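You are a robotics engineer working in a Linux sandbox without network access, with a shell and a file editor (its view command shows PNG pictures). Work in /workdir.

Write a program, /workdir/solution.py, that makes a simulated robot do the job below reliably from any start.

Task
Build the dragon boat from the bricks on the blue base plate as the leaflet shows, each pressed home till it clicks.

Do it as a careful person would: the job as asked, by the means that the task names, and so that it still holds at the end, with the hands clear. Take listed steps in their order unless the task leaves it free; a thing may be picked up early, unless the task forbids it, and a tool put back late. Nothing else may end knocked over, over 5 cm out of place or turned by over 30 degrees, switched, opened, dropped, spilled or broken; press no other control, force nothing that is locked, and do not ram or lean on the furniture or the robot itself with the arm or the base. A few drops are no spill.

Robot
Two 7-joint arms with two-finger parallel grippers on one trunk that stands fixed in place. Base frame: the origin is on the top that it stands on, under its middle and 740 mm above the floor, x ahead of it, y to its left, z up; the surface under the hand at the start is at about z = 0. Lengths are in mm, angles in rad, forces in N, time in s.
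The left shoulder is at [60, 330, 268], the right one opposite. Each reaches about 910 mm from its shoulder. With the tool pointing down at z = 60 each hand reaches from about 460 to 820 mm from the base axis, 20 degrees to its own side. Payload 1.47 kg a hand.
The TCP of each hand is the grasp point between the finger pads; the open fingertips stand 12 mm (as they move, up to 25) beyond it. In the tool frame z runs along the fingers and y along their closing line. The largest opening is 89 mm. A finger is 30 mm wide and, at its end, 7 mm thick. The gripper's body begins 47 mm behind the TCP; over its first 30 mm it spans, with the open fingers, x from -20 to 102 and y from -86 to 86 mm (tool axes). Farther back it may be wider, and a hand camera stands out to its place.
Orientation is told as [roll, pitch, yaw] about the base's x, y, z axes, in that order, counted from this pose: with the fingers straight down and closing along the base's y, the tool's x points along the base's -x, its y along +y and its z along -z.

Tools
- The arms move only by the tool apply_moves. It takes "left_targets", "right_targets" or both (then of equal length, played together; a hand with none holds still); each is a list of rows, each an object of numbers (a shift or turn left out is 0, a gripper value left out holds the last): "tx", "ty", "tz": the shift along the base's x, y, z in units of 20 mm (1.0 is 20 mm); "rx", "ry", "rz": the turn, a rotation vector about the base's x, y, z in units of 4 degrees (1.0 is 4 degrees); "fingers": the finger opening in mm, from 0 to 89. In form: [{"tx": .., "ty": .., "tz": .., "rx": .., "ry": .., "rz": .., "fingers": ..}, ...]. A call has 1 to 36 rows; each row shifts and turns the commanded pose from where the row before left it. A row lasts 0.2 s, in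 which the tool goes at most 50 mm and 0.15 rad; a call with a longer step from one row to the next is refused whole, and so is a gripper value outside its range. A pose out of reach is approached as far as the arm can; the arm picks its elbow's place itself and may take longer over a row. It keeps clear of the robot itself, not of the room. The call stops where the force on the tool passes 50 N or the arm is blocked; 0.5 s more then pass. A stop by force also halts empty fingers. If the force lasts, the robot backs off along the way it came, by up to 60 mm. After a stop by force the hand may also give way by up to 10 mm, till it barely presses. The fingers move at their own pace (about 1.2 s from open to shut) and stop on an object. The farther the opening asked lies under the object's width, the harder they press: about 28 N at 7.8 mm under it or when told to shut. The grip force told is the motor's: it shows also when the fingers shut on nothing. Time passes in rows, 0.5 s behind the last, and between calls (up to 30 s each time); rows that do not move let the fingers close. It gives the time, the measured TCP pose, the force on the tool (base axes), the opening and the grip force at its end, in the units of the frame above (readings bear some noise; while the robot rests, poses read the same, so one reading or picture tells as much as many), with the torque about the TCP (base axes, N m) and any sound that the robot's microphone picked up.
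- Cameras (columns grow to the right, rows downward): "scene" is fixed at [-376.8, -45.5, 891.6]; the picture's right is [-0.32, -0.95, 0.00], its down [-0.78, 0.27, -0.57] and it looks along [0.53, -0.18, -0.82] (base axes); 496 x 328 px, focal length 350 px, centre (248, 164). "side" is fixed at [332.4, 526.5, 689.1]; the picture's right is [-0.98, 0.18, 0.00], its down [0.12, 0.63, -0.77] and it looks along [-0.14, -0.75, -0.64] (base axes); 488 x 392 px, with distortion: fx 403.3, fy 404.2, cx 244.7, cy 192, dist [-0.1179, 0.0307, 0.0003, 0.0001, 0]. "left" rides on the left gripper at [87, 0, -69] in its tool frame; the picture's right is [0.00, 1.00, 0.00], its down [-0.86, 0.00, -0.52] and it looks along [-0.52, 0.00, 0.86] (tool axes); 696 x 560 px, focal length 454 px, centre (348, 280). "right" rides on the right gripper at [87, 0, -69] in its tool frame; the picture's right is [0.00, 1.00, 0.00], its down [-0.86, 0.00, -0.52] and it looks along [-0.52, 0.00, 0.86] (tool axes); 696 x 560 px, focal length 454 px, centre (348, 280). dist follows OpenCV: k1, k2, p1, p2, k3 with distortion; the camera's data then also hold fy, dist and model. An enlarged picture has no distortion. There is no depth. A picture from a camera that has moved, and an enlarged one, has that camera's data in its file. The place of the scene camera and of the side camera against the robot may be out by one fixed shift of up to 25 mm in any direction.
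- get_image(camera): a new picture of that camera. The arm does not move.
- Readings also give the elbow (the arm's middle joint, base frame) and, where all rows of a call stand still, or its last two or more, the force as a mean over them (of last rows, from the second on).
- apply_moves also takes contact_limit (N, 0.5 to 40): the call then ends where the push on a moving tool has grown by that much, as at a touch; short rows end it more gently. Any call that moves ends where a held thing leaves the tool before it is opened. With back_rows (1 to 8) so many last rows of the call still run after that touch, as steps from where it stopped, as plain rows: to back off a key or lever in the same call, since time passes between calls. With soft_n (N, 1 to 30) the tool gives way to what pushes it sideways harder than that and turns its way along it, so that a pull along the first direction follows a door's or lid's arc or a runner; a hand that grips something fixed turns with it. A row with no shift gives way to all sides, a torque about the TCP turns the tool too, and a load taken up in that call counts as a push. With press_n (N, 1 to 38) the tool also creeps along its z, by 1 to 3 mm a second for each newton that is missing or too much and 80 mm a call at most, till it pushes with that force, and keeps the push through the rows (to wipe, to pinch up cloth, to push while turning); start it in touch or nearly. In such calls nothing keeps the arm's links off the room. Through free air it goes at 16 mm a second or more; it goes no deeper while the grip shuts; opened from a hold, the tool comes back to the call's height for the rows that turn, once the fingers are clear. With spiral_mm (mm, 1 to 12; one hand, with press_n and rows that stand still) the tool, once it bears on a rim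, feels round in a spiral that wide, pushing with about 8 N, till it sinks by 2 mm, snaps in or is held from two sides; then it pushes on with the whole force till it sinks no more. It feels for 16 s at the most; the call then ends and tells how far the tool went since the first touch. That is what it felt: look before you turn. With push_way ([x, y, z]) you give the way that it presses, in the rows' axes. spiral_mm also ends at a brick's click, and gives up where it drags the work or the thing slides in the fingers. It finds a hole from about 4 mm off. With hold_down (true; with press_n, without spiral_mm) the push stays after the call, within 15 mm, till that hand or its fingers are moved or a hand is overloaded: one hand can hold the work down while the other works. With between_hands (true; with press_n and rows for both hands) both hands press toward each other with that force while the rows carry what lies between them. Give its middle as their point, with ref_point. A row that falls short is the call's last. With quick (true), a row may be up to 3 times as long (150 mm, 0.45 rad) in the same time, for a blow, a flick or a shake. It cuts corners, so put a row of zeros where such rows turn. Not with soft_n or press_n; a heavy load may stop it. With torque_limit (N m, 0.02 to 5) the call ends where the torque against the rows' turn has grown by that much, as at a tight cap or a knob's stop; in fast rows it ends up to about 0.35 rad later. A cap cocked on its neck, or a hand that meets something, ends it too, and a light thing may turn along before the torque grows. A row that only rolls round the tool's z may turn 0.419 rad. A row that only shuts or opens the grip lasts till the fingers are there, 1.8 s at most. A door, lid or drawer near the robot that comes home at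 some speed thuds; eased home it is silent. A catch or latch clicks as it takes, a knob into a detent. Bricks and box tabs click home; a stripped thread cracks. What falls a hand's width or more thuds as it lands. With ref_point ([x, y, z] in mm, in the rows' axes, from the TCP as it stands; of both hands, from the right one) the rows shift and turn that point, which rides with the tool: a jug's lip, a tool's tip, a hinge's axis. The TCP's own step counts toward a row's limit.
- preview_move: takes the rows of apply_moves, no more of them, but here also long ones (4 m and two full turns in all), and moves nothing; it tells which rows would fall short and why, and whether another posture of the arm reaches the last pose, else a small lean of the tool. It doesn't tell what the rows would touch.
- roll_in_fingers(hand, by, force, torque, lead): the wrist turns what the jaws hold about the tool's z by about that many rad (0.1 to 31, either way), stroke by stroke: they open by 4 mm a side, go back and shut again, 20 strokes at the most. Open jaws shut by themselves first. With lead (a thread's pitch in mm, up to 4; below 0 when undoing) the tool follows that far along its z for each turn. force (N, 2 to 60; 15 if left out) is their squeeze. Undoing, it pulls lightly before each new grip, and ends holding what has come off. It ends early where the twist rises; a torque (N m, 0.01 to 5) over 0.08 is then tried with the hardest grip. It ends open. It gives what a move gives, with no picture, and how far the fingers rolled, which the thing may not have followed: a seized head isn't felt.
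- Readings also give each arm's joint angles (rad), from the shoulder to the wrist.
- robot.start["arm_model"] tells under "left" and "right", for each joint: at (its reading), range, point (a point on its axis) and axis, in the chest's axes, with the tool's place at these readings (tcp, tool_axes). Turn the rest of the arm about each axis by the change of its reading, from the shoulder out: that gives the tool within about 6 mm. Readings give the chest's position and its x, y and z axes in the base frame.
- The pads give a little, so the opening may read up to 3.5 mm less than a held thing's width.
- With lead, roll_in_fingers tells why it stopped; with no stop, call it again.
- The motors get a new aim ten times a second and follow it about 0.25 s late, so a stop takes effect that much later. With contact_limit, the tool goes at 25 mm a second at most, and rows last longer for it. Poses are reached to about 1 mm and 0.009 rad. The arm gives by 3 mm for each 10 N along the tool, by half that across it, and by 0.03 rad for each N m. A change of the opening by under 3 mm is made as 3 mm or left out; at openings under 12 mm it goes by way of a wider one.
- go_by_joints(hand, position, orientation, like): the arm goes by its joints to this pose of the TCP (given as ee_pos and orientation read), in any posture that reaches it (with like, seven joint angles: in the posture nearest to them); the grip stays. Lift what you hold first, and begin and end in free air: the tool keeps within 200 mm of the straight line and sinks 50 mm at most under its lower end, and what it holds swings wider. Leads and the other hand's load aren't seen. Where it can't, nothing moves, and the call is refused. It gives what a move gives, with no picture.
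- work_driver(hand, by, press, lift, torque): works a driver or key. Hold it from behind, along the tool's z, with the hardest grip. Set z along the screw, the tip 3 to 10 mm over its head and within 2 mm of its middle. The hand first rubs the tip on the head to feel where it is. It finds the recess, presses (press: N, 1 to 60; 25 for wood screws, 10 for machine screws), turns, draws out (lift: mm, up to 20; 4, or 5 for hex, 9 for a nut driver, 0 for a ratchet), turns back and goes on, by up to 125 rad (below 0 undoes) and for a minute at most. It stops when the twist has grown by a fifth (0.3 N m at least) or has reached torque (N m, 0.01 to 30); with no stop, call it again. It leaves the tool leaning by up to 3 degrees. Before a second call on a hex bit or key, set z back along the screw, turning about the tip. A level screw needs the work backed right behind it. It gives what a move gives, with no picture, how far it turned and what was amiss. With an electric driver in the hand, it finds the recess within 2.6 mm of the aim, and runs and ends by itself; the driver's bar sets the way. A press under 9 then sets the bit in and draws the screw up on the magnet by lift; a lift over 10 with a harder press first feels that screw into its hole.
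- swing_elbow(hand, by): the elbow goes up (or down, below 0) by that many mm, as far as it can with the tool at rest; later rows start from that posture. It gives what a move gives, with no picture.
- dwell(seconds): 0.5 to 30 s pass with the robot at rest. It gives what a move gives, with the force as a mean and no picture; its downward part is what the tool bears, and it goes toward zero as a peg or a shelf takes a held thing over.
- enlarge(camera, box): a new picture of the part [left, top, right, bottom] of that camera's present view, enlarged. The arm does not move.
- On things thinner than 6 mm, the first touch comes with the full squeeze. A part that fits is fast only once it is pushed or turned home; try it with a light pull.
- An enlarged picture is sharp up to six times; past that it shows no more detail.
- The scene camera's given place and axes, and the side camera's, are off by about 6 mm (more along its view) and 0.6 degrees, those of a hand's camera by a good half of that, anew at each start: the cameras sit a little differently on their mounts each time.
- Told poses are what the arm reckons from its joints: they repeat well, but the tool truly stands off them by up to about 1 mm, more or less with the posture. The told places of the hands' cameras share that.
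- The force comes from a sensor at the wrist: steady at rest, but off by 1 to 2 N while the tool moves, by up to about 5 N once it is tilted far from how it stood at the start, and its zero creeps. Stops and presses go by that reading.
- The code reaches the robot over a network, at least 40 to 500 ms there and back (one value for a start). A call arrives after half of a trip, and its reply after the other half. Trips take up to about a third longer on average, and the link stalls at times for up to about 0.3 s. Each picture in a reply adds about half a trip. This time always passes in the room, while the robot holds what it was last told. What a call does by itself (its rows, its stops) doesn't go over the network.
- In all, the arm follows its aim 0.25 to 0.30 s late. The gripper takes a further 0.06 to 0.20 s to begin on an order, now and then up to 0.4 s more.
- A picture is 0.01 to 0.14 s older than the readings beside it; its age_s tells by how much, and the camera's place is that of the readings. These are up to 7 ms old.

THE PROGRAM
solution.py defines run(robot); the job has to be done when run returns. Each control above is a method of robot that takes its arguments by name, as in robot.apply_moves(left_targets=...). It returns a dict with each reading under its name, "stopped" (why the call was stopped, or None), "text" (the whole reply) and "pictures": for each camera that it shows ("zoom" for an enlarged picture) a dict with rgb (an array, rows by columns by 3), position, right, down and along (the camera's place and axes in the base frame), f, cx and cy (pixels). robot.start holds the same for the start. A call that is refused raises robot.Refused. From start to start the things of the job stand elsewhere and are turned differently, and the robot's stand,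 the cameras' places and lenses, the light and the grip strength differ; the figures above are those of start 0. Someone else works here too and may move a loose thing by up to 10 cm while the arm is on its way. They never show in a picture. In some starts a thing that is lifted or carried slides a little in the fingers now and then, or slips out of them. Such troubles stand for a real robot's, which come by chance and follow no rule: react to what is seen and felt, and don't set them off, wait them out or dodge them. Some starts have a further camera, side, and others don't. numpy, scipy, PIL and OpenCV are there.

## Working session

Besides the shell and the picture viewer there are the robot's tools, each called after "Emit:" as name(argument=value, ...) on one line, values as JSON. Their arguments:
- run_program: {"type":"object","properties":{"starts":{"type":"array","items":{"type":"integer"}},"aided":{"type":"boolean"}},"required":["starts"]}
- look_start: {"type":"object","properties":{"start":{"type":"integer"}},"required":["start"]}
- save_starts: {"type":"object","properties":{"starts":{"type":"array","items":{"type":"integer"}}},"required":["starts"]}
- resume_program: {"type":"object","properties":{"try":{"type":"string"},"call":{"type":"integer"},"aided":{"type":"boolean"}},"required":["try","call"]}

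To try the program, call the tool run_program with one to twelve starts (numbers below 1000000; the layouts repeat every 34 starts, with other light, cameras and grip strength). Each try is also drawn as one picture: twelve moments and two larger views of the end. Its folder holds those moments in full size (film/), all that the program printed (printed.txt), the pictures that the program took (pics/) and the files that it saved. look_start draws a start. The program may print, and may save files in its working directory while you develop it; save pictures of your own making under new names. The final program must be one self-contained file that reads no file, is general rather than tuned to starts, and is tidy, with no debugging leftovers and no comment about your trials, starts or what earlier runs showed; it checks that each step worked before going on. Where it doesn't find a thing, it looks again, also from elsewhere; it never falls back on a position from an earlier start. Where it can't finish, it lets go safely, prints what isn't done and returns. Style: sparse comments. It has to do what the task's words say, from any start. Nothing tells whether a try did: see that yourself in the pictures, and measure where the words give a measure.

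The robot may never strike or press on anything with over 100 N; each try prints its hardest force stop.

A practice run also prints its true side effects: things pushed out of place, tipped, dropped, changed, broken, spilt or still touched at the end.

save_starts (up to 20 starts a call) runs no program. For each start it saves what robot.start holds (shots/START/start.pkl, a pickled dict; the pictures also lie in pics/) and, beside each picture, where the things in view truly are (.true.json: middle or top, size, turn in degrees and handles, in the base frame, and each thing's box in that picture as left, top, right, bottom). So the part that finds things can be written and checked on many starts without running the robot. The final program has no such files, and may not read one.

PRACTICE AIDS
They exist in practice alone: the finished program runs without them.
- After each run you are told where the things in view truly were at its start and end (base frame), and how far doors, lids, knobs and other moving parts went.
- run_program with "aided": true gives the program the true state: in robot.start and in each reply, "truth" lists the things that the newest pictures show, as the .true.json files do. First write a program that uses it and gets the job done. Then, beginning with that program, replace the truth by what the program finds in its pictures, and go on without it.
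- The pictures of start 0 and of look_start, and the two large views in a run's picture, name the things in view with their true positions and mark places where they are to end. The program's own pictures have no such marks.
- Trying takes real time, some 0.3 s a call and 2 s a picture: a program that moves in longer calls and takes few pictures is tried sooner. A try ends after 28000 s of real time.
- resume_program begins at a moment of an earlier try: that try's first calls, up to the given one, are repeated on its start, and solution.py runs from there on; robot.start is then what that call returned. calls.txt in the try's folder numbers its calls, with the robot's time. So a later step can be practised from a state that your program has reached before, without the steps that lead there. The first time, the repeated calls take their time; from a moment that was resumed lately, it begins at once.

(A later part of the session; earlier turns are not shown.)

```bash
cd /workdir && cat src/a_base.py src/b_shapes.py src/c_view.py
```

```text
"""Build the brick dragon boat on the blue base plate."""
from collections import Counter

import cv2
import numpy as np
from scipy.spatial import ConvexHull
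from scipy.spatial.transform import Rotation

PITCH, TALL, PLATE_TALL = 16.0, 19.2, 6.4
STUD_TALL, STUD_R, BORE_R, PLAY, BEVEL, LIP = 4.2, 4.65, 2.95, 0.1, 0.15, 7.05
DOWN = np.diag([-1.0, 1.0, -1.0])
X, Y, Z = np.eye(3)


class Trouble(Exception):
    """A step did not work out."""


class Blocked(Trouble):
    """The arm could not go where it was sent."""


class Refusal(Blocked):
    """The robot would not begin a move."""


def turn(vector):
    return Rotation.from_rotvec(vector).as_matrix()


def turn_of(matrix):
    return Rotation.from_matrix(matrix[:3, :3]).as_rotvec()


def pose(position=(0, 0, 0), axes=None):
    result = np.eye(4)
    result[:3, 3] = position
    if axes is not None:
        result[:3, :3] = axes
    return result


def flat(x, y, z=0.0, yaw=0.0):
    return pose((x, y, z), turn(Z * yaw))


def inverse(t):
    return pose(-t[:3, :3].T @ t[:3, 3], t[:3, :3].T)


def carry(t, points):
    return np.asarray(points) @ t[:3, :3].T + t[:3, 3]


def shifted(t, by):
    return pose(t[:3, 3] + by, t[:3, :3])


def yaw_of(t):
    return np.arctan2(t[1, 0], t[0, 0])


def tilt_of(t):
    return np.arccos(np.clip(t[2, 2], -1, 1))


def norm(v):
    return np.linalg.norm(v, axis=-1)


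def unit(v):
    return v / np.maximum(norm(v), 1e-9)[..., None]


def wrap(angle, period=2 * np.pi):
    return (angle + period / 2) % period - period / 2


def grid(*axes):
    return np.stack(np.meshgrid(*axes, indexing="ij"), -1).reshape(-1, len(axes))


def span(half, step):
    return np.arange(-round(half / step), round(half / step) + 1) * float(step)


def circle(count):
    angles = (np.arange(count) + 0.5) * 2 * np.pi / count
    return np.c_[np.cos(angles), np.sin(angles), 0 * angles]


class Shape:
    """A convex body with studs; the origin is the middle of its underside."""

    def __init__(self, colour, nx, ny, form="box", tall=TALL):
        self.colour, self.form, self.tall = colour, form, tall
        self.half = np.array([nx, ny]) * PITCH / 2 - PLAY
        self.symmetry = 1 if form == "slope" else 4 if nx == ny else 2
        a, b = self.half
        if form == "round":
            rim = circle(40) * a
            self.corners = np.r_[rim, rim + Z * tall]
        else:
            side = [(-a, 0), (a, 0), (-a, tall)]
            side += [(0, tall), (a, LIP)] if form == "slope" else [(a, tall)]
            self.corners = np.array([(x, y, z) for x, z in side for y in (-b, b)], float)
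        self.cells = grid(np.arange(nx) - (nx - 1) / 2, np.arange(ny) - (ny - 1) / 2, [0]) * PITCH
        self.studs = self.cells[:ny if form == "slope" else None] + Z * (tall + STUD_TALL)
        self.outline = np.r_[self.corners, (self.studs[:, None] + circle(8) * STUD_R).reshape(-1, 3)]
        self.middle = Z * tall / 2
        hull = ConvexHull(self.corners)
        self.planes = np.unique(hull.equations.round(5), axis=0)
        self._sample_edges(hull)

    def _sample_edges(self, hull):
        """Each sample: point, tangent, the normals of its two faces, and its bright side if known."""
        rows = []
        for i, (face, beside) in enumerate(zip(hull.simplices, hull.neighbors)):
            for k, j in enumerate(beside):
                n1, n2 = hull.equations[i, :3], hull.equations[j, :3]
                if j < i or n1 @ n2 > 0.9999:
                    continue
                start, end = self.corners[np.delete(face, k)] - (n1 + n2) * BEVEL * (1 - n1 @ n2)
                count = max(1, int(norm(end - start) / 2))
                rows += [(start + (end - start) * (s + 0.5) / count, unit(end - start), n1, n2, 0 * Z)
                         for s in range(count)]
        for stud in self.studs:
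            for out in circle(12 if len(self.studs) > 20 else 24):
                along = np.cross(Z, out)
                rows += [(stud + out * STUD_R, along, Z, Z, -out), (stud + out * BORE_R, along, Z, Z, out)]
        self.samples = np.array(rows)

    def hides(self, points, eye, margin):
        """Which points (own frame) lie behind the body or a stud, seen from eye."""
        hidden = ray_hits(self.planes, points, eye, margin)
        top = self.studs[0, 2]
        if eye[2] > top:
            for level in (top, top - STUD_TALL / 2):
                share = (level - points[:, 2]) / np.maximum(eye[2] - points[:, 2], 1e-6)
                at = (points + (eye - points) * share[:, None])[:, :2]
                first, last = self.studs[0, :2], self.studs[-1, :2]
                nearest = np.clip(first + np.round((at - first) / PITCH) * PITCH, first, last)
                hidden |= (points[:, 2] < level - 0.5) & (norm(at - nearest) < STUD_R + 0.6)
        return hidden


def ray_hits(planes, points, eye, margin=0.0):
    """Which lines from points to eye pass through the convex solid, grown by margin."""
    start = points @ planes[:, :3].T + planes[:, 3] - margin
    rate = planes[:, :3] @ eye + planes[:, 3] - margin - start
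    rate = np.where(np.abs(rate) < 1e-9, 1e-9, rate)
    cross = -start / rate
    enter = np.where(rate < 0, cross, 0).max(1).clip(0)
    leave = np.where(rate > 0, cross, 1).min(1).clip(None, 1)
    return enter < leave


def box_planes(low, high):
    return np.c_[np.r_[np.eye(3), -np.eye(3)], np.r_[-np.array(high, float), low]]


PLATE = Shape("blue", 12, 6, tall=PLATE_TALL)
SHAPES = {
    "red two-by-four": Shape("red", 4, 2),
    "red two-by-three": Shape("red", 3, 2),
    "yellow round": Shape("yellow", 2, 2, "round"),
    "brown one-by-six": Shape("brown", 6, 1),
    "green slope": Shape("green", 2, 2, "slope"),
    "green two-by-two": Shape("green", 2, 2),
    "green two-by-three": Shape("green", 3, 2),
    "orange slope": Shape("orange", 2, 2, "slope"),
    "white round": Shape("white", 1, 1, "round"),
}


SIDES = np.r_[circle(8) @ turn(Z * np.pi / 8), [Z, -Z]]


def tip_reach(opening):
    """How far the fingertips stand beyond the TCP."""
    return np.sqrt(55.0 ** 2 - (opening / 2 - 9) ** 2) - 30.0


def finger_solids(opening):
    """Boxes in the tool frame that cover what the fingers hide from the hand's camera."""
    inner, tip = opening / 2, tip_reach(opening)
    boxes = [((-16, inner, -60), (16, inner + 8, tip + 0.5)), ((-16, inner + 5, -60), (16, inner + 15, tip - 13)),
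             ((-16, inner + 5, -60), (16, inner + 40, tip - 34))]
    mirrored = [((lo[0], -hi[1], lo[2]), (hi[0], -lo[1], hi[2])) for lo, hi in boxes]
    return [box_planes(lo, hi) for lo, hi in boxes + mirrored]


class View:
    """A picture with its camera's pose, the hand that took it, and the blocks that screen parts of it."""

    def __init__(self, picture, camera, tool, opening):
        self.rgb, self.camera, self.tool, self.opening = picture["rgb"], camera, tool, opening
        self.f, self.centre = picture["f"], np.array([picture["cx"], picture["cy"]]) - 0.5
        self.size = np.array(self.rgb.shape[1::-1])
        self.eye = camera[:3, 3]
        self.screens, self._tones, self._clear = [], {}, {}

    def tones(self, blur):
        if blur not in self._tones:
            self._tones[blur] = cv2.GaussianBlur(self.rgb.astype(np.float32), (0, 0), blur)
        return self._tones[blur]

    def local(self, points):
        return (points - self.eye) @ self.camera[:3, :3]

    def project(self, points):
        local = self.local(np.asarray(points, float))
        return local[..., :2] / np.maximum(local[..., 2:], 1e-3) * self.f + self.centre

    def scale(self, point):
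        """Pixels for each millimetre at a point."""
        return self.f / max(self.local(point)[2], 1.0)

    def on_level(self, pixels, z):
        flat_rays = (np.asarray(pixels, float) - self.centre) / self.f
        rays = flat_rays @ self.camera[:3, :2].T + self.camera[:3, 2]
        return self.eye + rays * (z - self.eye[2]) / np.minimum(rays[..., 2:], -1e-3)

    def shows(self, points, border=4, margin=0.0):
        """Which points are inside the picture, and behind neither a finger nor a screen."""
        pixels = self.project(points)
        seen = ((pixels > border) & (pixels < self.size - 1 - border)).all(1) & (self.local(points)[:, 2] > 20)
        solids = [(self.tool, planes, 0.3 + margin / 6) for planes in finger_solids(self.opening)]
        for frame, half, radius in self.screens:
            planes = np.c_[SIDES, -np.abs(SIDES) @ half - radius * norm(SIDES[:, :2])]
            solids.append((frame, planes, margin))
        for frame, planes, grown in solids:
            back = inverse(frame)
            seen[seen] = ~ray_hits(planes, carry(back, points[seen]), carry(back, self.eye), grown)
        return seen

    def clear(self, level=5):
        """Which pixels look down to a level unscreened."""
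        if level not in self._clear:
            rows, columns = (np.arange(2, length, 4) for length in self.size[::-1])
            seen = self.shows(self.on_level(grid(rows, columns)[:, ::-1], level), 0, 5).reshape(len(rows), -1)
            self._clear[level] = cv2.resize(seen.astype(np.uint8), self.size, interpolation=cv2.INTER_NEAREST) > 0
        return self._clear[level]


def sample(image, pixels):
    pixels = np.ascontiguousarray(pixels, np.float32)
    return cv2.remap(image, pixels, None, cv2.INTER_LINEAR, borderMode=cv2.BORDER_REPLICATE)


LUMA = np.array([0.35, 0.45, 0.2], np.float32)


def visible_edges(view, parts, frame, others=(), near=None):
    """Edge samples of parts [(shape, pose in frame)] that the view shows: point, tangent, bright side."""
    placed = [(shape, frame @ at) for shape, at in parts]
    found = []
    for index, (shape, at) in enumerate(placed):
        rows = shape.samples @ at[:3, :3].T
        points = rows[:, 0] + at[:3, 3]
        sight = unit(view.eye - points)
        facing = np.einsum("nkj,nj->nk", rows[:, 2:4], sight)
        ring = norm(rows[:, 4]) > 0
        smooth = ((rows[:, 2] * rows[:, 3]).sum(1) > 0.95) & ~ring
        keep = np.where(smooth, facing.prod(1) < 0, facing.max(1) > 0.2) & view.shows(points)
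        if near is not None:
            keep &= norm(points - near[0]) < near[1]
        points, rows = points[keep], rows[keep]
        for k, (other, where) in enumerate(placed + list(others)):
            back = inverse(where)
            seen = ~other.hides(carry(back, points), carry(back, view.eye), -0.45 if k == index else 0.5)
            points, rows = points[seen], rows[seen]
        found.append(np.stack([points, rows[:, 1], rows[:, 4] * (shape.colour != "white")], 1))
    return np.concatenate(found)


def edge_normals(view, edges):
    """Pixels of the samples, and picture normals that point to the bright side where it is known."""
    pixels = view.project(edges[:, 0])
    along = unit(view.project(edges[:, 0] + 0.05 * edges[:, 1]) - pixels)
    normals = along[:, ::-1] * [1, -1]
    bright = ((view.project(edges[:, 0] + 0.05 * edges[:, 2]) - pixels) * normals).sum(1)
    return pixels, normals * np.where(bright < 0, -1, 1)[:, None], norm(edges[:, 2]) > 0


def edge_strength(view, pixels, normals, ring, blur, one_level=False):
    """Step in tone across each sample; pixels and normals are (samples, trials, 2)."""
    tones, reach = view.tones(blur), max(0.8, blur)
    ahead, behind = sample(tones, pixels + normals * reach), sample(tones, pixels - normals * reach)
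    level = (ahead + behind) @ LUMA / 2 + 25
    step = np.where(ring[:, None], (ahead - behind) @ LUMA, np.sqrt((ahead - behind) ** 2 @ LUMA))
    return step / (level.mean(1, keepdims=True) if one_level else level)


def sweep(view, parts, frame, moves, others=(), near=None, blur_mm=0.5):
    """The best of frame @ move over all moves, with its edge score."""
    edges = visible_edges(view, parts, frame, others, near)
    if len(edges) < 12:
        return frame, -1.0
    edges = edges[::len(edges) // 500 + 1]
    _, normals, ring = edge_normals(view, edges)
    blur = round(float(np.clip(blur_mm * view.scale(edges[:, 0].mean(0)), 0.7, 5)), 1)
    local = carry(inverse(frame), edges[:, 0])
    scores = []
    for first in range(0, len(moves), 1000):
        trials = frame @ moves[first:first + 1000]
        pixels = view.project((trials[:, :3, :3] @ local.T + trials[:, :3, 3:]).transpose(2, 0, 1))
        strength = edge_strength(view, pixels, normals[:, None], ring, blur)
        scores.append(np.tanh(strength / 0.15).mean(0))
    scores = np.concatenate(scores)
    return frame @ moves[scores.argmax()], float(scores.max())


def moves_of(shifts=((0, 0, 0),), turns=((0, 0, 0),), about=(0, 0, 0)):
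    """All pairs of a shift and a turn about a point, as poses."""
    shifts, axes = np.asarray(shifts, float), Rotation.from_rotvec(np.asarray(turns, float)).as_matrix()
    result = np.tile(np.eye(4), (len(shifts), len(axes), 1, 1))
    result[:, :, :3, :3] = axes
    result[:, :, :3, 3] = shifts[:, None] + about - axes @ np.asarray(about, float)
    return result.reshape(-1, 4, 4)


def find_edges(view, edges, reach):
    """For each sample: picture normal, distance to the edge along it, and a weight."""
    pixels, normals, ring = edge_normals(view, edges)
    offsets = span(reach, 0.5)
    trials = pixels[:, None] + normals[:, None] * offsets[:, None]
    strength = edge_strength(view, trials, normals[:, None], ring, 0.7, one_level=True)
    peak = (strength[:, 1:-1] >= strength[:, :-2]) & (strength[:, 1:-1] > strength[:, 2:])
    best = (strength[:, 1:-1] * peak * np.exp(-0.8 * (offsets[1:-1] / reach) ** 2)).argmax(1)
    rows = np.arange(len(edges))
    before, top, after = (strength[rows, best + k] for k in range(3))
    between = (after - before) / np.maximum(4 * top - 2 * before - 2 * after, 1e-6)
    weight = np.clip((top - 0.015) / 0.08, 0, 1) * peak[rows, best]
    return normals, offsets[best + 1] + 0.5 * np.clip(between, -0.5, 0.5), weight


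def pixel_rates(view, points, normals):
    """How fast each pixel moves along its normal as its point moves."""
    local = view.local(points)
    rates = np.c_[normals, -(normals * local[:, :2]).sum(1) / local[:, 2]] * (view.f / local[:, 2:])
    return rates @ view.camera[:3, :3].T


def refine(view, parts, frame, slack, others=(), near=None, prior=None, reaches=(1.2, 0.8, 0.6, 0.5, 0.5)):
    """Fit frame to the picture's edges; slack is the trust in prior, along and about its own axes.

    Gives the frame, the share of edges that agree, and their number.
    """
    prior = frame if prior is None else prior
    stiffness = np.diag(1 / np.asarray(slack, float) ** 2)
    agree = np.zeros(0)
    for reach_mm in reaches:
        edges = visible_edges(view, parts, frame, others, near)
        if len(edges) < 12:
            return frame, 0.0, len(edges)
        reach = max(2.0, reach_mm * view.scale(edges[:, 0].mean(0)))
        normals, misses, weight = find_edges(view, edges, reach)
        rates = pixel_rates(view, edges[:, 0], normals)
        arms = edges[:, 0] - frame[:3, 3]
        jacobian = np.c_[rates @ prior[:3, :3], np.cross(arms, rates) @ prior[:3, :3]]
        drift = np.r_[frame[:3, 3] - prior[:3, 3], turn_of(frame @ inverse(prior))].reshape(2, 3) @ prior[:3, :3]
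        step = np.zeros(6)
        for width in (0.6, 0.4, 0.3, 0.25):
            robust = weight / (1 + ((misses - jacobian @ step) / (width * reach)) ** 2) ** 2
            weighted = jacobian.T * robust
            step = np.linalg.solve(weighted @ jacobian + stiffness, weighted @ misses - stiffness @ drift.ravel())
        frame = pose(frame[:3, 3] + prior[:3, :3] @ step[:3], turn(prior[:3, :3] @ step[3:]) @ frame[:3, :3])
        agree = (weight > 0.2) & (np.abs(misses - jacobian @ step) < max(0.8, 0.35 * reach))
    return frame, float(agree.mean()), len(agree)
```

```bash
cd /workdir && cat src/d_chain.py src/e_room.py src/f_mount.py src/g_arm.py
```

```text
class Chain:
    """The kinematics of one arm, for many postures at once."""

    def __init__(self, model, chest):
        self.at = np.array(model["at"], float)
        self.low, self.high = np.array(model["range"], float).T
        self.points = carry(chest, model["point"])
        self.axes = unit(np.array(model["axis"], float) @ chest[:3, :3].T)
        self.tool = chest @ pose(model["tcp"], Rotation.from_matrix(np.array(model["tool_axes"]).T).as_matrix())
        self.shoulder = self.points[0]
        self.cross = np.array([np.cross(axis, np.eye(3)).T for axis in self.axes])

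    def links(self, postures):
        """How each link has moved from where the model tells it: (postures, 7, 4, 4)."""
        angles = (postures - self.at)[..., None, None]
        axes = np.eye(3) + np.sin(angles) * self.cross + (1 - np.cos(angles)) * (self.cross @ self.cross)
        result = np.tile(np.eye(4), (len(postures), 7, 1, 1))
        result[..., :3, :3] = axes
        result[..., :3, 3] = self.points - (axes @ self.points[..., None])[..., 0]
        for joint in range(1, 7):
            result[:, joint] = result[:, joint - 1] @ result[:, joint]
        return result

    def tools(self, postures):
        return self.links(postures)[:, 6] @ self.tool

    def solve(self, goals, seeds, rounds=22):
        """Postures near the seeds that bring the tool to the goals, and which of them do."""
        postures = np.array(seeds, float)
        free = self.high - self.low > 6
        for left in range(rounds, -1, -1):
            links = self.links(postures)
            tools = links[:, 6] @ self.tool
            spins = Rotation.from_matrix(goals[:, :3, :3] @ tools[:, :3, :3].transpose(0, 2, 1)).as_rotvec()
            errors = np.c_[(goals - tools)[:, :3, 3] / 300, spins]
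            if not left or norm(errors).max() < 1e-3:
                break
            axes = (links[..., :3, :3] @ self.axes[..., None])[..., 0]
            points = (links[..., :3, :3] @ self.points[..., None])[..., 0] + links[..., :3, 3]
            rates = np.concatenate([np.cross(axes, tools[:, None, :3, 3] - points) / 300, axes], 2)
            pull = np.linalg.solve(rates.transpose(0, 2, 1) @ rates + 2e-3 * np.eye(6), errors[..., None])
            steps = (rates @ pull)[..., 0]
            postures += steps / np.maximum(1, np.abs(steps).max(1, keepdims=True) / 0.5)
            postures = np.where(free, postures, postures.clip(self.low + 0.05, self.high - 0.05))
        inside = ((postures > self.low + 0.04) & (postures < self.high - 0.04)).all(1)
        return postures, (norm(errors) < 4e-3) & inside

    def reach(self, goals, twists=(0, -0.6, 0.6)):
        """For each goal and each twist of the elbow: a posture, and whether it gets there."""
        goals = np.repeat(goals, len(twists), 0)
        wrists = goals[:, :3, 3] - 250 * goals[:, :3, 2] - self.shoulder
        bend = np.clip((700 - norm(wrists)) / 500, 0, 1)
        seeds = np.zeros((len(goals), 7))
        seeds[:, 2] = np.resize(twists, len(goals))
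        seeds[:, 0] = np.arctan2(wrists[:, 1], wrists[:, 0]) * self.axes[0, 2] - seeds[:, 2]
        seeds[:, 1], seeds[:, 3], seeds[:, 5] = 0.9 - 1.2 * bend, 1.1 + 1.6 * bend, 1.1
        between = self.tools(seeds)[:, :3, :3].transpose(0, 2, 1) @ goals[:, :3, :3]
        seeds[:, 6] = np.arctan2(between[:, 1, 0], between[:, 0, 0]) * np.sign(self.axes[6] @ self.tool[:3, 2])
        postures, _ = self.solve(goals, seeds)
        postures[:, ::2] = wrap(postures[:, ::2])
        postures, good = self.solve(goals, postures, 0)
        return postures.reshape(-1, len(twists), 7), good.reshape(-1, len(twists))


def block(frame, low, high, radius=0.0):
    """An obstacle: a box whose outline is grown by radius round its z."""
    low, high = np.array(low, float), np.array(high, float)
    return frame @ pose((low + high) / 2), (high - low) / 2, radius


def rod(start, end, radius, cap=0.7):
    along = unit(np.subtract(end, start))
    side = unit(np.cross(along, X if abs(along[0]) < 0.9 else Y))
    frame = pose(start, np.c_[side, np.cross(along, side), along])
    return block(frame, -Z * radius * cap, Z * (norm(np.subtract(end, start)) + radius * cap), radius)


def part_blocks(shape, at, exact=False):
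    """A brick as obstacles: one hull, or its body and each stud."""
    half, radius = (np.zeros(2), shape.half[0]) if shape.form == "round" else (shape.half, 0.0)
    blocks = [block(at, np.r_[-half, 0], np.r_[half, shape.tall + (0 if exact else STUD_TALL)], radius)]
    return blocks + [block(at, stud - Z * STUD_TALL, stud, STUD_R) for stud in shape.studs if exact]


def gaps(spheres, blocks, most=60.0):
    """For each set of spheres (sets, spheres, 4): the gap to the nearest obstacle."""
    flat_spheres = spheres.reshape(-1, 4).astype(np.float32)
    result = np.full(len(flat_spheres), most, np.float32)
    lows, highs = (flat_spheres[:, :3].T + sign * (flat_spheres[:, 3] + most) for sign in (-1, 1))
    for frame, half, radius in blocks:
        extent = np.abs(frame[:3, :3]) @ (half + [radius, radius, 0])
        near = (lows < (frame[:3, 3] + extent)[:, None]) & (highs > (frame[:3, 3] - extent)[:, None])
        near = np.flatnonzero(near[0] & near[1] & near[2])
        if len(near):
            out = np.abs((flat_spheres[near, :3] - frame[:3, 3]) @ frame[:3, :3]) - half
            across = norm(out[:, :2].clip(0)) + out[:, :2].max(1).clip(None, 0) - radius
            gap = np.hypot(across.clip(0), out[:, 2].clip(0)) + np.maximum(across, out[:, 2]).clip(None, 0)
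            result[near] = np.minimum(result[near], gap - flat_spheres[near, 3])
    return result.reshape(spheres.shape[:2]).min(1)


def beads(start, end, radius):
    """Spheres (x, y, z, radius) that fill a rod."""
    count = int(np.ceil(norm(np.subtract(end, start)) / radius * 1.2)) + 1
    return np.linspace(np.r_[start, radius], np.r_[end, radius], count)


def link_rods(chain):
    """The arm's links as rods: the link, both ends and the radius. The two arms are mirror images."""
    shoulder, _, upper, elbow, wrist, _, flange = chain.points
    axes = chain.axes * -np.sign(shoulder[1])
    forearm = axes[4] * np.sign(axes[4] @ (wrist - elbow))
    knee = wrist - forearm * (forearm @ (wrist - elbow))
    crown = flange - chain.tool[:3, 2] * 97
    middle = shoulder + 0.45 * (upper - shoulder)
    return [
        (1, shoulder, shoulder + 85 * axes[1], 50),
        (1, shoulder + 85 * axes[1], middle + 75 * axes[1], 50),
        (2, middle, upper, 48),
        (2, elbow, elbow - 60 * axes[3], 52),
        (3, elbow - 60 * axes[3], knee + 70 * forearm - 45 * axes[3], 48),
        (4, knee + 55 * forearm, wrist - 110 * forearm, 50),
        (4, wrist - 110 * forearm - 12 * axes[5], wrist - 38 * axes[5], 48),
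        (5, wrist + 15 * axes[5], crown, 46),
        (5, crown, flange, 43),
    ]


def hand_spheres(opening):
    """Spheres round the fingers, the gripper's body and the camera, in the tool frame."""
    inner, tip = opening / 2, tip_reach(opening)
    fingers = [(x, inner + 3.3, tip - z, 4.2) for x in (-11.8, -4, 4, 11.8) for z in (4.2, 11)]
    fingers += [(x, inner + 6, tip - z, 8.5) for x in (-7.5, 7.5) for z in (21, 32)]
    half = np.r_[fingers, beads((0, inner + 12, tip - 46), (0, 40 + 0.68 * inner, tip - 70), 16),
                 [(0, 32, -68, 23), (12, 20, -88, 32), (-8, 20, -88, 32), (0, 16, -122, 40)]]
    extras = [(0, 0, -68, 23), (92, 0, -78, 23), (-42, 0, -100, 24)]
    return np.r_[half, half * [1, -1, 1, 1], extras, beads((72, 0, -98), (45, 0, -118), 12)]


def carry_spheres(frames, spheres):
    """Spheres moved by frames (sets, 1 or spheres, 4, 4)."""
    middles = (frames[..., :3, :3] @ spheres[:, :3, None])[..., 0] + frames[..., :3, 3]
    return np.concatenate([middles, np.broadcast_to(spheres[:, 3:], middles.shape[:2] + (1,))], 2)


HOME = np.eye(4)
MAST = [block(HOME, (0, 0, 0), (0, 0, 45), 51), block(HOME, (0, 0, 0), (0, 0, 80), 42),
        block(HOME, (-115, -34, 75), (78, 34, 118)), rod((0, 0, 105), (-135, -28, 700), 25, 0),
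        block(HOME, (-215, -120, 640), (-45, 80, 900))]
TABLE = block(HOME, (-2000, -2000, -200), (2000, 2000, 0))


OWN_MARGIN, OTHER_MARGIN = 30.0, 55.0


def stand_blocks(shoulder, margin=0.0):
    """An arm's column with its foot and plug."""
    foot = flat(*shoulder[:2])
    return [block(foot, (0, 0, 0), (0, 0, 300 + margin), 52 + margin), block(foot, (0, 0, 0), (0, 0, 12), 65),
            block(foot, (-92, -32, 0), (0, 32, 55))]
def finger_edges(opening):
    """Samples of the fingers' outline in the tool frame: point, tangent, bright side."""
    tip, inner = tip_reach(opening), opening / 2
    rows = []
    for side in (1, -1):
        rows += [((16, side * (inner + 6.7), tip - z), Z, side * Y) for z in np.linspace(4, 11, 8)]
        rows += [((16, side * (inner + y), tip - 3.0), Y, Z) for y in np.linspace(3.2, 6, 8)]
        rows += [((x, side * inner, tip - 1.5), X, -side * Y) for x in np.linspace(-10, 10, 8)]
        rows += [((-14.75, side * inner, tip - z), Z, -side * Y) for z in np.linspace(5, 22, 8)]
    return np.array(rows, float)


def fit_mount(shots, mount):
    """The camera's pose in the tool frame, from pictures of the fingers, and how well it fits."""
    def views_from(camera):
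        return [View(picture, camera, np.eye(4), opening) for picture, opening in shots]

    outlines = [finger_edges(opening) for _, opening in shots]
    shifts = grid(span(12, 0.6), span(12, 0.6), span(12, 1.5)) @ mount[:3, :3].T
    scores = 0
    for view, edges in zip(views_from(mount), outlines):
        _, normals, ring = edge_normals(view, edges)
        pixels = view.project(edges[:, :1] - shifts)
        scores = scores + np.tanh(edge_strength(view, pixels, normals[:, None], ring, 2.0) / 0.5).mean(0)
    fitted = shifted(mount, shifts[scores.argmax()])
    stiffness = np.diag(1 / np.array([6, 6, 6, 0.002, 0.002, 0.002]) ** 2)
    for reach in (6, 4, 3, 2, 2):
        jacobian, misses, weight = [], [], []
        for view, edges in zip(views_from(fitted), outlines):
            normals, miss, trust = find_edges(view, edges, reach)
            rates = pixel_rates(view, edges[:, 0], normals)
            jacobian.append(-np.c_[rates, np.cross(edges[:, 0] - view.eye, rates)])
            misses.append(miss)
            weight.append(trust)
        jacobian, misses, weight = map(np.concatenate, (jacobian, misses, weight))
        weighted = jacobian.T * weight / (1 + (2 * misses / reach) ** 2)
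        drift = np.r_[fitted[:3, 3] - mount[:3, 3], turn_of(fitted @ inverse(mount))]
        step = np.linalg.solve(weighted @ jacobian + stiffness, weighted @ misses - stiffness @ drift)
        fitted = pose(fitted[:3, 3] + step[:3], turn(step[3:]) @ fitted[:3, :3])
    return fitted, float(((weight > 0.3) & (np.abs(misses) < 1.2)).mean())


def camera_of(picture):
    axes = np.c_[picture["right"], picture["down"], picture["along"]]
    return pose(picture["position"], Rotation.from_matrix(axes).as_matrix())


SWING = np.array([12, 12, 8, 10, 4, 4, 2])


class Arm:
    """One arm with its gripper and camera; both arms share the readings and the count of sounds."""

    def __init__(self, robot, side, readings, heard):
        self.robot, self.side, self.readings, self.heard = robot, side, readings, heard
        chest = pose(readings["chest position"], np.array(readings["chest axes"]).T)
        self.chain = Chain(readings["arm_model"][side], chest)
        self.rods = link_rods(self.chain)
        strings = [beads(*ends) for _, *ends in self.rods]
        self.spheres = np.concatenate(strings)
        self.riders = np.repeat([link for link, *_ in self.rods], [len(string) for string in strings])
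        self.rest = np.array([0.2 * np.sign(self.chain.shoulder[1] * self.chain.axes[0, 2]), -0.2, 0, 0.9, 0, 2.0, 0])
        self.aim = self.tool
        self.blank = readings["pictures"][side]
        self.mount = self.told_mount = inverse(self.tool) @ camera_of(self.blank)
        self.load = self.held = self.width = self.table = None

    def read(self, name):
        return np.array(self.readings[f"{self.side}_{name}"], float)

    @property
    def tool(self):
        return pose(self.read("ee_pos"), Rotation.from_euler("xyz", self.read("orientation")).as_matrix() @ DOWN)

    @property
    def offset(self):
        return self.tool[:3, 3] - self.aim[:3, 3]

    @property
    def opening(self):
        return float(self.read("opening"))

    @property
    def joints(self):
        return self.read("joint angles")

    def call(self, name, **arguments):
        try:
            reply = getattr(self.robot, name)(**arguments)
        except self.robot.Refused as refusal:
            self.aim = self.tool
            raise Refusal(f"the robot refused a move: {refusal}") from None
        self.readings.update({key: value for key, value in reply.items() if key != "pictures"})
        watch(self, name, reply)
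        for line in reply["text"].split("\n"):
            if line.startswith("heard"):
                self.heard.update({sound: line.count(sound) for sound in ("click", "pop")})
        if self.load is not None and self.opening < self.width - 4.5:
            self.aim, self.load = self.tool, None
            raise Trouble("the brick slipped out of the fingers")
        return reply

    def play(self, rows, **options):
        """Tells whether the rows ran to their end."""
        for first in range(0, len(rows), 36):
            if self.call("apply_moves", **{f"{self.side}_targets": rows[first:first + 36]}, **options)["stopped"]:
                self.aim = self.tool
                return False
        return True

    def rows(self, goals, step):
        found = []
        for goal in goals:
            shift, spin = goal[:3, 3] - self.aim[:3, 3], turn_of(goal @ inverse(self.aim))
            count = int(max(1, np.ceil(norm(shift) / step), np.ceil(norm(spin) / 0.12)))
            values = np.r_[shift / 20, np.degrees(spin) / 4] / count
            found += [dict(zip(("tx", "ty", "tz", "rx", "ry", "rz"), values.tolist())) for _ in range(count)]
            self.aim = goal
        return found

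    def move(self, *goals, step=25.0):
        """Go straight through poses of the tool, in free air."""
        far = norm(goals[-1][:3, 3] - self.aim[:3, 3]) > 2
        if not self.play(self.rows(goals, step)) or norm(self.offset) > 8:
            self.aim = self.tool
            raise Blocked("the hand did not get there")
        self.aim = shifted(self.aim, 0.4 * far * self.offset)

    def feel(self, goal, limit, step=8.0):
        """Go toward a pose; tells whether the hand got there without a touch."""
        return self.play(self.rows([goal], step), contact_limit=limit)

    def shift(self, by):
        self.move(shifted(self.aim, by))

    def nudge(self, goal):
        """A small move against something; gives the force on the tool."""
        if not self.play(self.rows([goal], 1.5)):
            raise Blocked("the hand was stopped")
        return self.read("ft_force")

    def sink(self, by, aside=0.0):
        return self.nudge(shifted(self.aim, aside - Z * by))

    def weigh(self):
        self.call("dwell", seconds=1.5)
        return self.read("mean force")

    def grip(self, opening):
        self.play([{"fingers": float(np.clip(opening, 0, 89))}, {}])

    def release(self, opening):
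        self.load = None
        self.grip(opening)

    def look(self, around=None):
        """A picture from the hand; with points given, enlarged to hold them."""
        if around is None:
            picture = self.call("get_image", camera=self.side)["pictures"][self.side]
        else:
            plain = self.view_from(self.tool)
            pixels = plain.project(around).clip(0, plain.size)
            half = np.minimum(np.maximum(np.ptp(pixels, axis=0), plain.size / 6), plain.size) / 2
            middle = np.clip((pixels.min(0) + pixels.max(0)) / 2, half, plain.size - half)
            box = np.r_[middle - half, middle + half].astype(int).tolist()
            picture = self.call("enlarge", camera=self.side, box=box)["pictures"]["zoom"]
        return View(picture, self.tool @ self.mount, self.tool, self.opening)

    def view_from(self, tool, opening=None):
        """The geometry of a picture that would be taken at a pose of the tool."""
        return View(self.blank, tool @ self.mount, tool, self.opening if opening is None else opening)

    def calibrate(self):
        """Find how the camera truly sits, from the look of the fingers."""
        shots = []
        for opening in (45, 89):
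            self.grip(opening)
            shots.append((self.call("get_image", camera=self.side)["pictures"][self.side], self.opening))
        fitted, agreement = fit_mount(shots, self.told_mount)
        if agreement > 0.7:
            self.mount = fitted
        return agreement > 0.7

    def blocks(self, posture, margin=OTHER_MARGIN):
        """The arm in a posture, as obstacles from the shoulder to the hand."""
        links = self.chain.links(posture[None])[0]
        tool = links[6] @ self.chain.tool
        rods = [rod(*carry(links[link], ends), radius + margin, 0.8) for link, *ends, radius in self.rods]
        return rods + [block(tool, (-40, -60, -165), (90, 60, 30 + margin), 25 + margin)]

    def lookouts(self):
        """Postures in which the camera looks down from high up."""
        swing, lift, bend, pitch = grid(span(2.8, 0.35), [-0.7, -0.3, 0.1, 0.45], [1.0, 1.35, 1.7], [0.15, 0.55, 0.95]).T
        still = 0 * swing
        postures = np.c_[swing, lift, still, bend, still, np.pi - pitch - lift - bend, still]
        heights = (self.chain.tools(postures) @ self.mount)[:, 2, 3]
        inside = ((postures > self.chain.low + 0.06) & (postures < self.chain.high - 0.06)).all(1)
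        return postures[inside & (heights > 570) & (heights < 800)]

    def clearance(self, postures, blocks, opening, loaded=False):
        """For each posture: the gap from the arm to the obstacles and to itself."""
        links = self.chain.links(postures)
        hand = hand_spheres(opening)
        if loaded and self.load is not None:
            cells = self.load.shape.cells + self.load.shape.middle
            hand = np.r_[hand, np.c_[carry(self.held, cells), np.full(len(cells), 11.5)]]
        spheres = np.concatenate([carry_spheres(links[:, self.riders], self.spheres),
                                  carry_spheres(links[:, 6:] @ self.chain.tool, hand)], 1)
        riders = np.r_[self.riders, np.full(len(hand), 6)]
        upper, outer = spheres[:, riders < 3][:, :-4], spheres[:, riders > 4]
        outer = outer[:, outer[0, :, 3] > 20]
        own = norm(upper[:, :, None, :3] - outer[:, None, :, :3]) - upper[:, :, None, 3] - outer[:, None, :, 3]
        stand = gaps(spheres[:, riders > 5], stand_blocks(self.chain.shoulder, OWN_MARGIN))
        stand = np.minimum(stand, gaps(spheres[:, riders > 3], stand_blocks(self.chain.shoulder)))
        return np.minimum.reduce([gaps(spheres, blocks), stand, own.min((1, 2)) + 8])

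    def route(self, goal, blocks):
        """Postures through which the arm gets to the goal with room to spare, or None."""
        def room(postures):
            return self.clearance(postures, blocks + [TABLE], self.opening, loaded=True)

        def toward(first, last):
            """How far the arm gets on the line between two postures."""
            line = np.linspace(first, last, int(np.abs((last - first) * SWING).sum()) + 3)
            wanted = np.minimum(20, (least + 2 * norm((line[:, None] - ends) * SWING)).min(1))
            blocked = np.flatnonzero(room(line) < wanted)
            return (line[max(0, blocked[0] - 2)], False) if len(blocked) else (last, True)

        def grow(tree, target):
            nearest = min(tree, key=lambda path: norm((path[-1] - target) * SWING))
            reached, arrived = toward(nearest[-1], target)
            tree.append(nearest + [reached])
            return tree[-1], arrived

        ends = np.array([self.joints, goal])
        least = room(ends) - 2
        trees, random = [[[ends[0]]], [[ends[1]]]], np.random.default_rng(0)
        for count in range(1200):
            near, far = trees[count % 2], trees[1 - count % 2]
            target = near[0][0]
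            if count:
                target = target + random.uniform(-0.5, 1) * (far[0][0] - target)
                target += random.normal(0, 1, 7) * [1, 1, 0.7, 1, 0.4, 0.8, 1.5] * min(1.0, 0.2 + count / 100)
            if count > 30 and count % 4 < 2:
                target = near[0][0] + random.choice([0, 0, random.random()]) * (far[0][0] - near[0][0])
                lift, bend, pitch = random.uniform([-1.3, 0.6, -0.6], [0.1, 3.0, 0.5])
                target[1:6] = lift, 0, bend, 0, np.pi - lift - bend - pitch
            out, _ = grow(near, target.clip(self.chain.low + 0.05, self.chain.high - 0.05))
            back, arrived = grow(far, out[-1])
            if arrived:
                path, short = (out + back[::-1])[::1 - 2 * (count % 2)], [ends[0]]
                while path:
                    last = next((k for k in range(len(path) - 1, 0, -1) if toward(short[-1], path[k])[1]), 0)
                    short, path = short + [path[last]], path[last + 1:]
                return short[1:]
        return None

    def travel(self, goal, blocks):
        """Go by the joints to a posture."""
        route = self.route(goal, blocks)
        if route is None:
            raise Blocked("there is no free way for the arm")
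        last = self.joints
        for via in route:
            stops = np.linspace(last, via, int(np.abs(via - last)[:6].max() / 0.9) + 2)
            for first, last in zip(stops, stops[1:]):
                self.swing(first, last)

    def swing(self, first, last):
        """One piece of a route; where the robot refuses it, it is tried in halves."""
        tool = self.chain.tools(last[None])[0]
        angles = Rotation.from_matrix(tool[:3, :3] @ DOWN).as_euler("xyz")
        try:
            reply = self.call("go_by_joints", hand=self.side, position=tool[:3, 3].tolist(),
                              orientation=angles.tolist(), like=last.tolist())
        except Refusal as refusal:
            note("REFUSED", refusal, self.joints, first, last, self.tool[:3, 3], tool[:3, 3])
            if np.abs(last - first).max() < 0.2:
                raise
            self.swing(first, (first + last) / 2)
            return self.swing((first + last) / 2, last)
        self.aim = self.tool if reply["stopped"] else tool
        if reply["stopped"]:
            raise Blocked(f"the arm was stopped on its way: {reply['stopped']}")

    def approaches(self, tools, blocks, opening, back, twists=(0, -0.6, 0.6)):
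        """For each pose of the tool: the cost of coming in along the fingers, and the posture to begin in."""
        postures, good = self.chain.reach(tools, twists)
        postures, good = postures.reshape(-1, 7), good.ravel()
        goals = np.repeat(tools, len(twists), 0)
        gap, margin = np.full(len(goals), 60.0), np.full(len(goals), 1.0)
        for distance in (0, 0.15 * back, 0.5 * back, back):
            live = np.flatnonzero(good)
            if not len(live):
                break
            postures[live], good[live] = self.chain.solve(goals[live] @ pose(-Z * distance), postures[live])
            gap[live] = np.minimum(gap[live], self.clearance(postures[live], blocks, opening))
            limits = np.minimum(postures[live] - self.chain.low, self.chain.high - postures[live])
            margin[live] = np.minimum(margin[live], np.minimum(limits.min(1), postures[live, 3] - 0.45))
            good &= (gap > 0.3) & (margin > 0.05)
        cost = 3 * np.exp(-gap.clip(0) / 8) + 3 * np.exp(-margin.clip(0) / 0.12) + 0.4 * np.abs(postures[:, 2])
        cost += 3 * (np.abs(postures[:, 0] + postures[:, 2]) - 1.6).clip(0)
        cost = np.where(good, cost, np.inf).reshape(len(tools), -1)
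        best = cost.argmin(1) + np.arange(len(tools)) * len(twists)
        return cost.min(1), postures[best]
```

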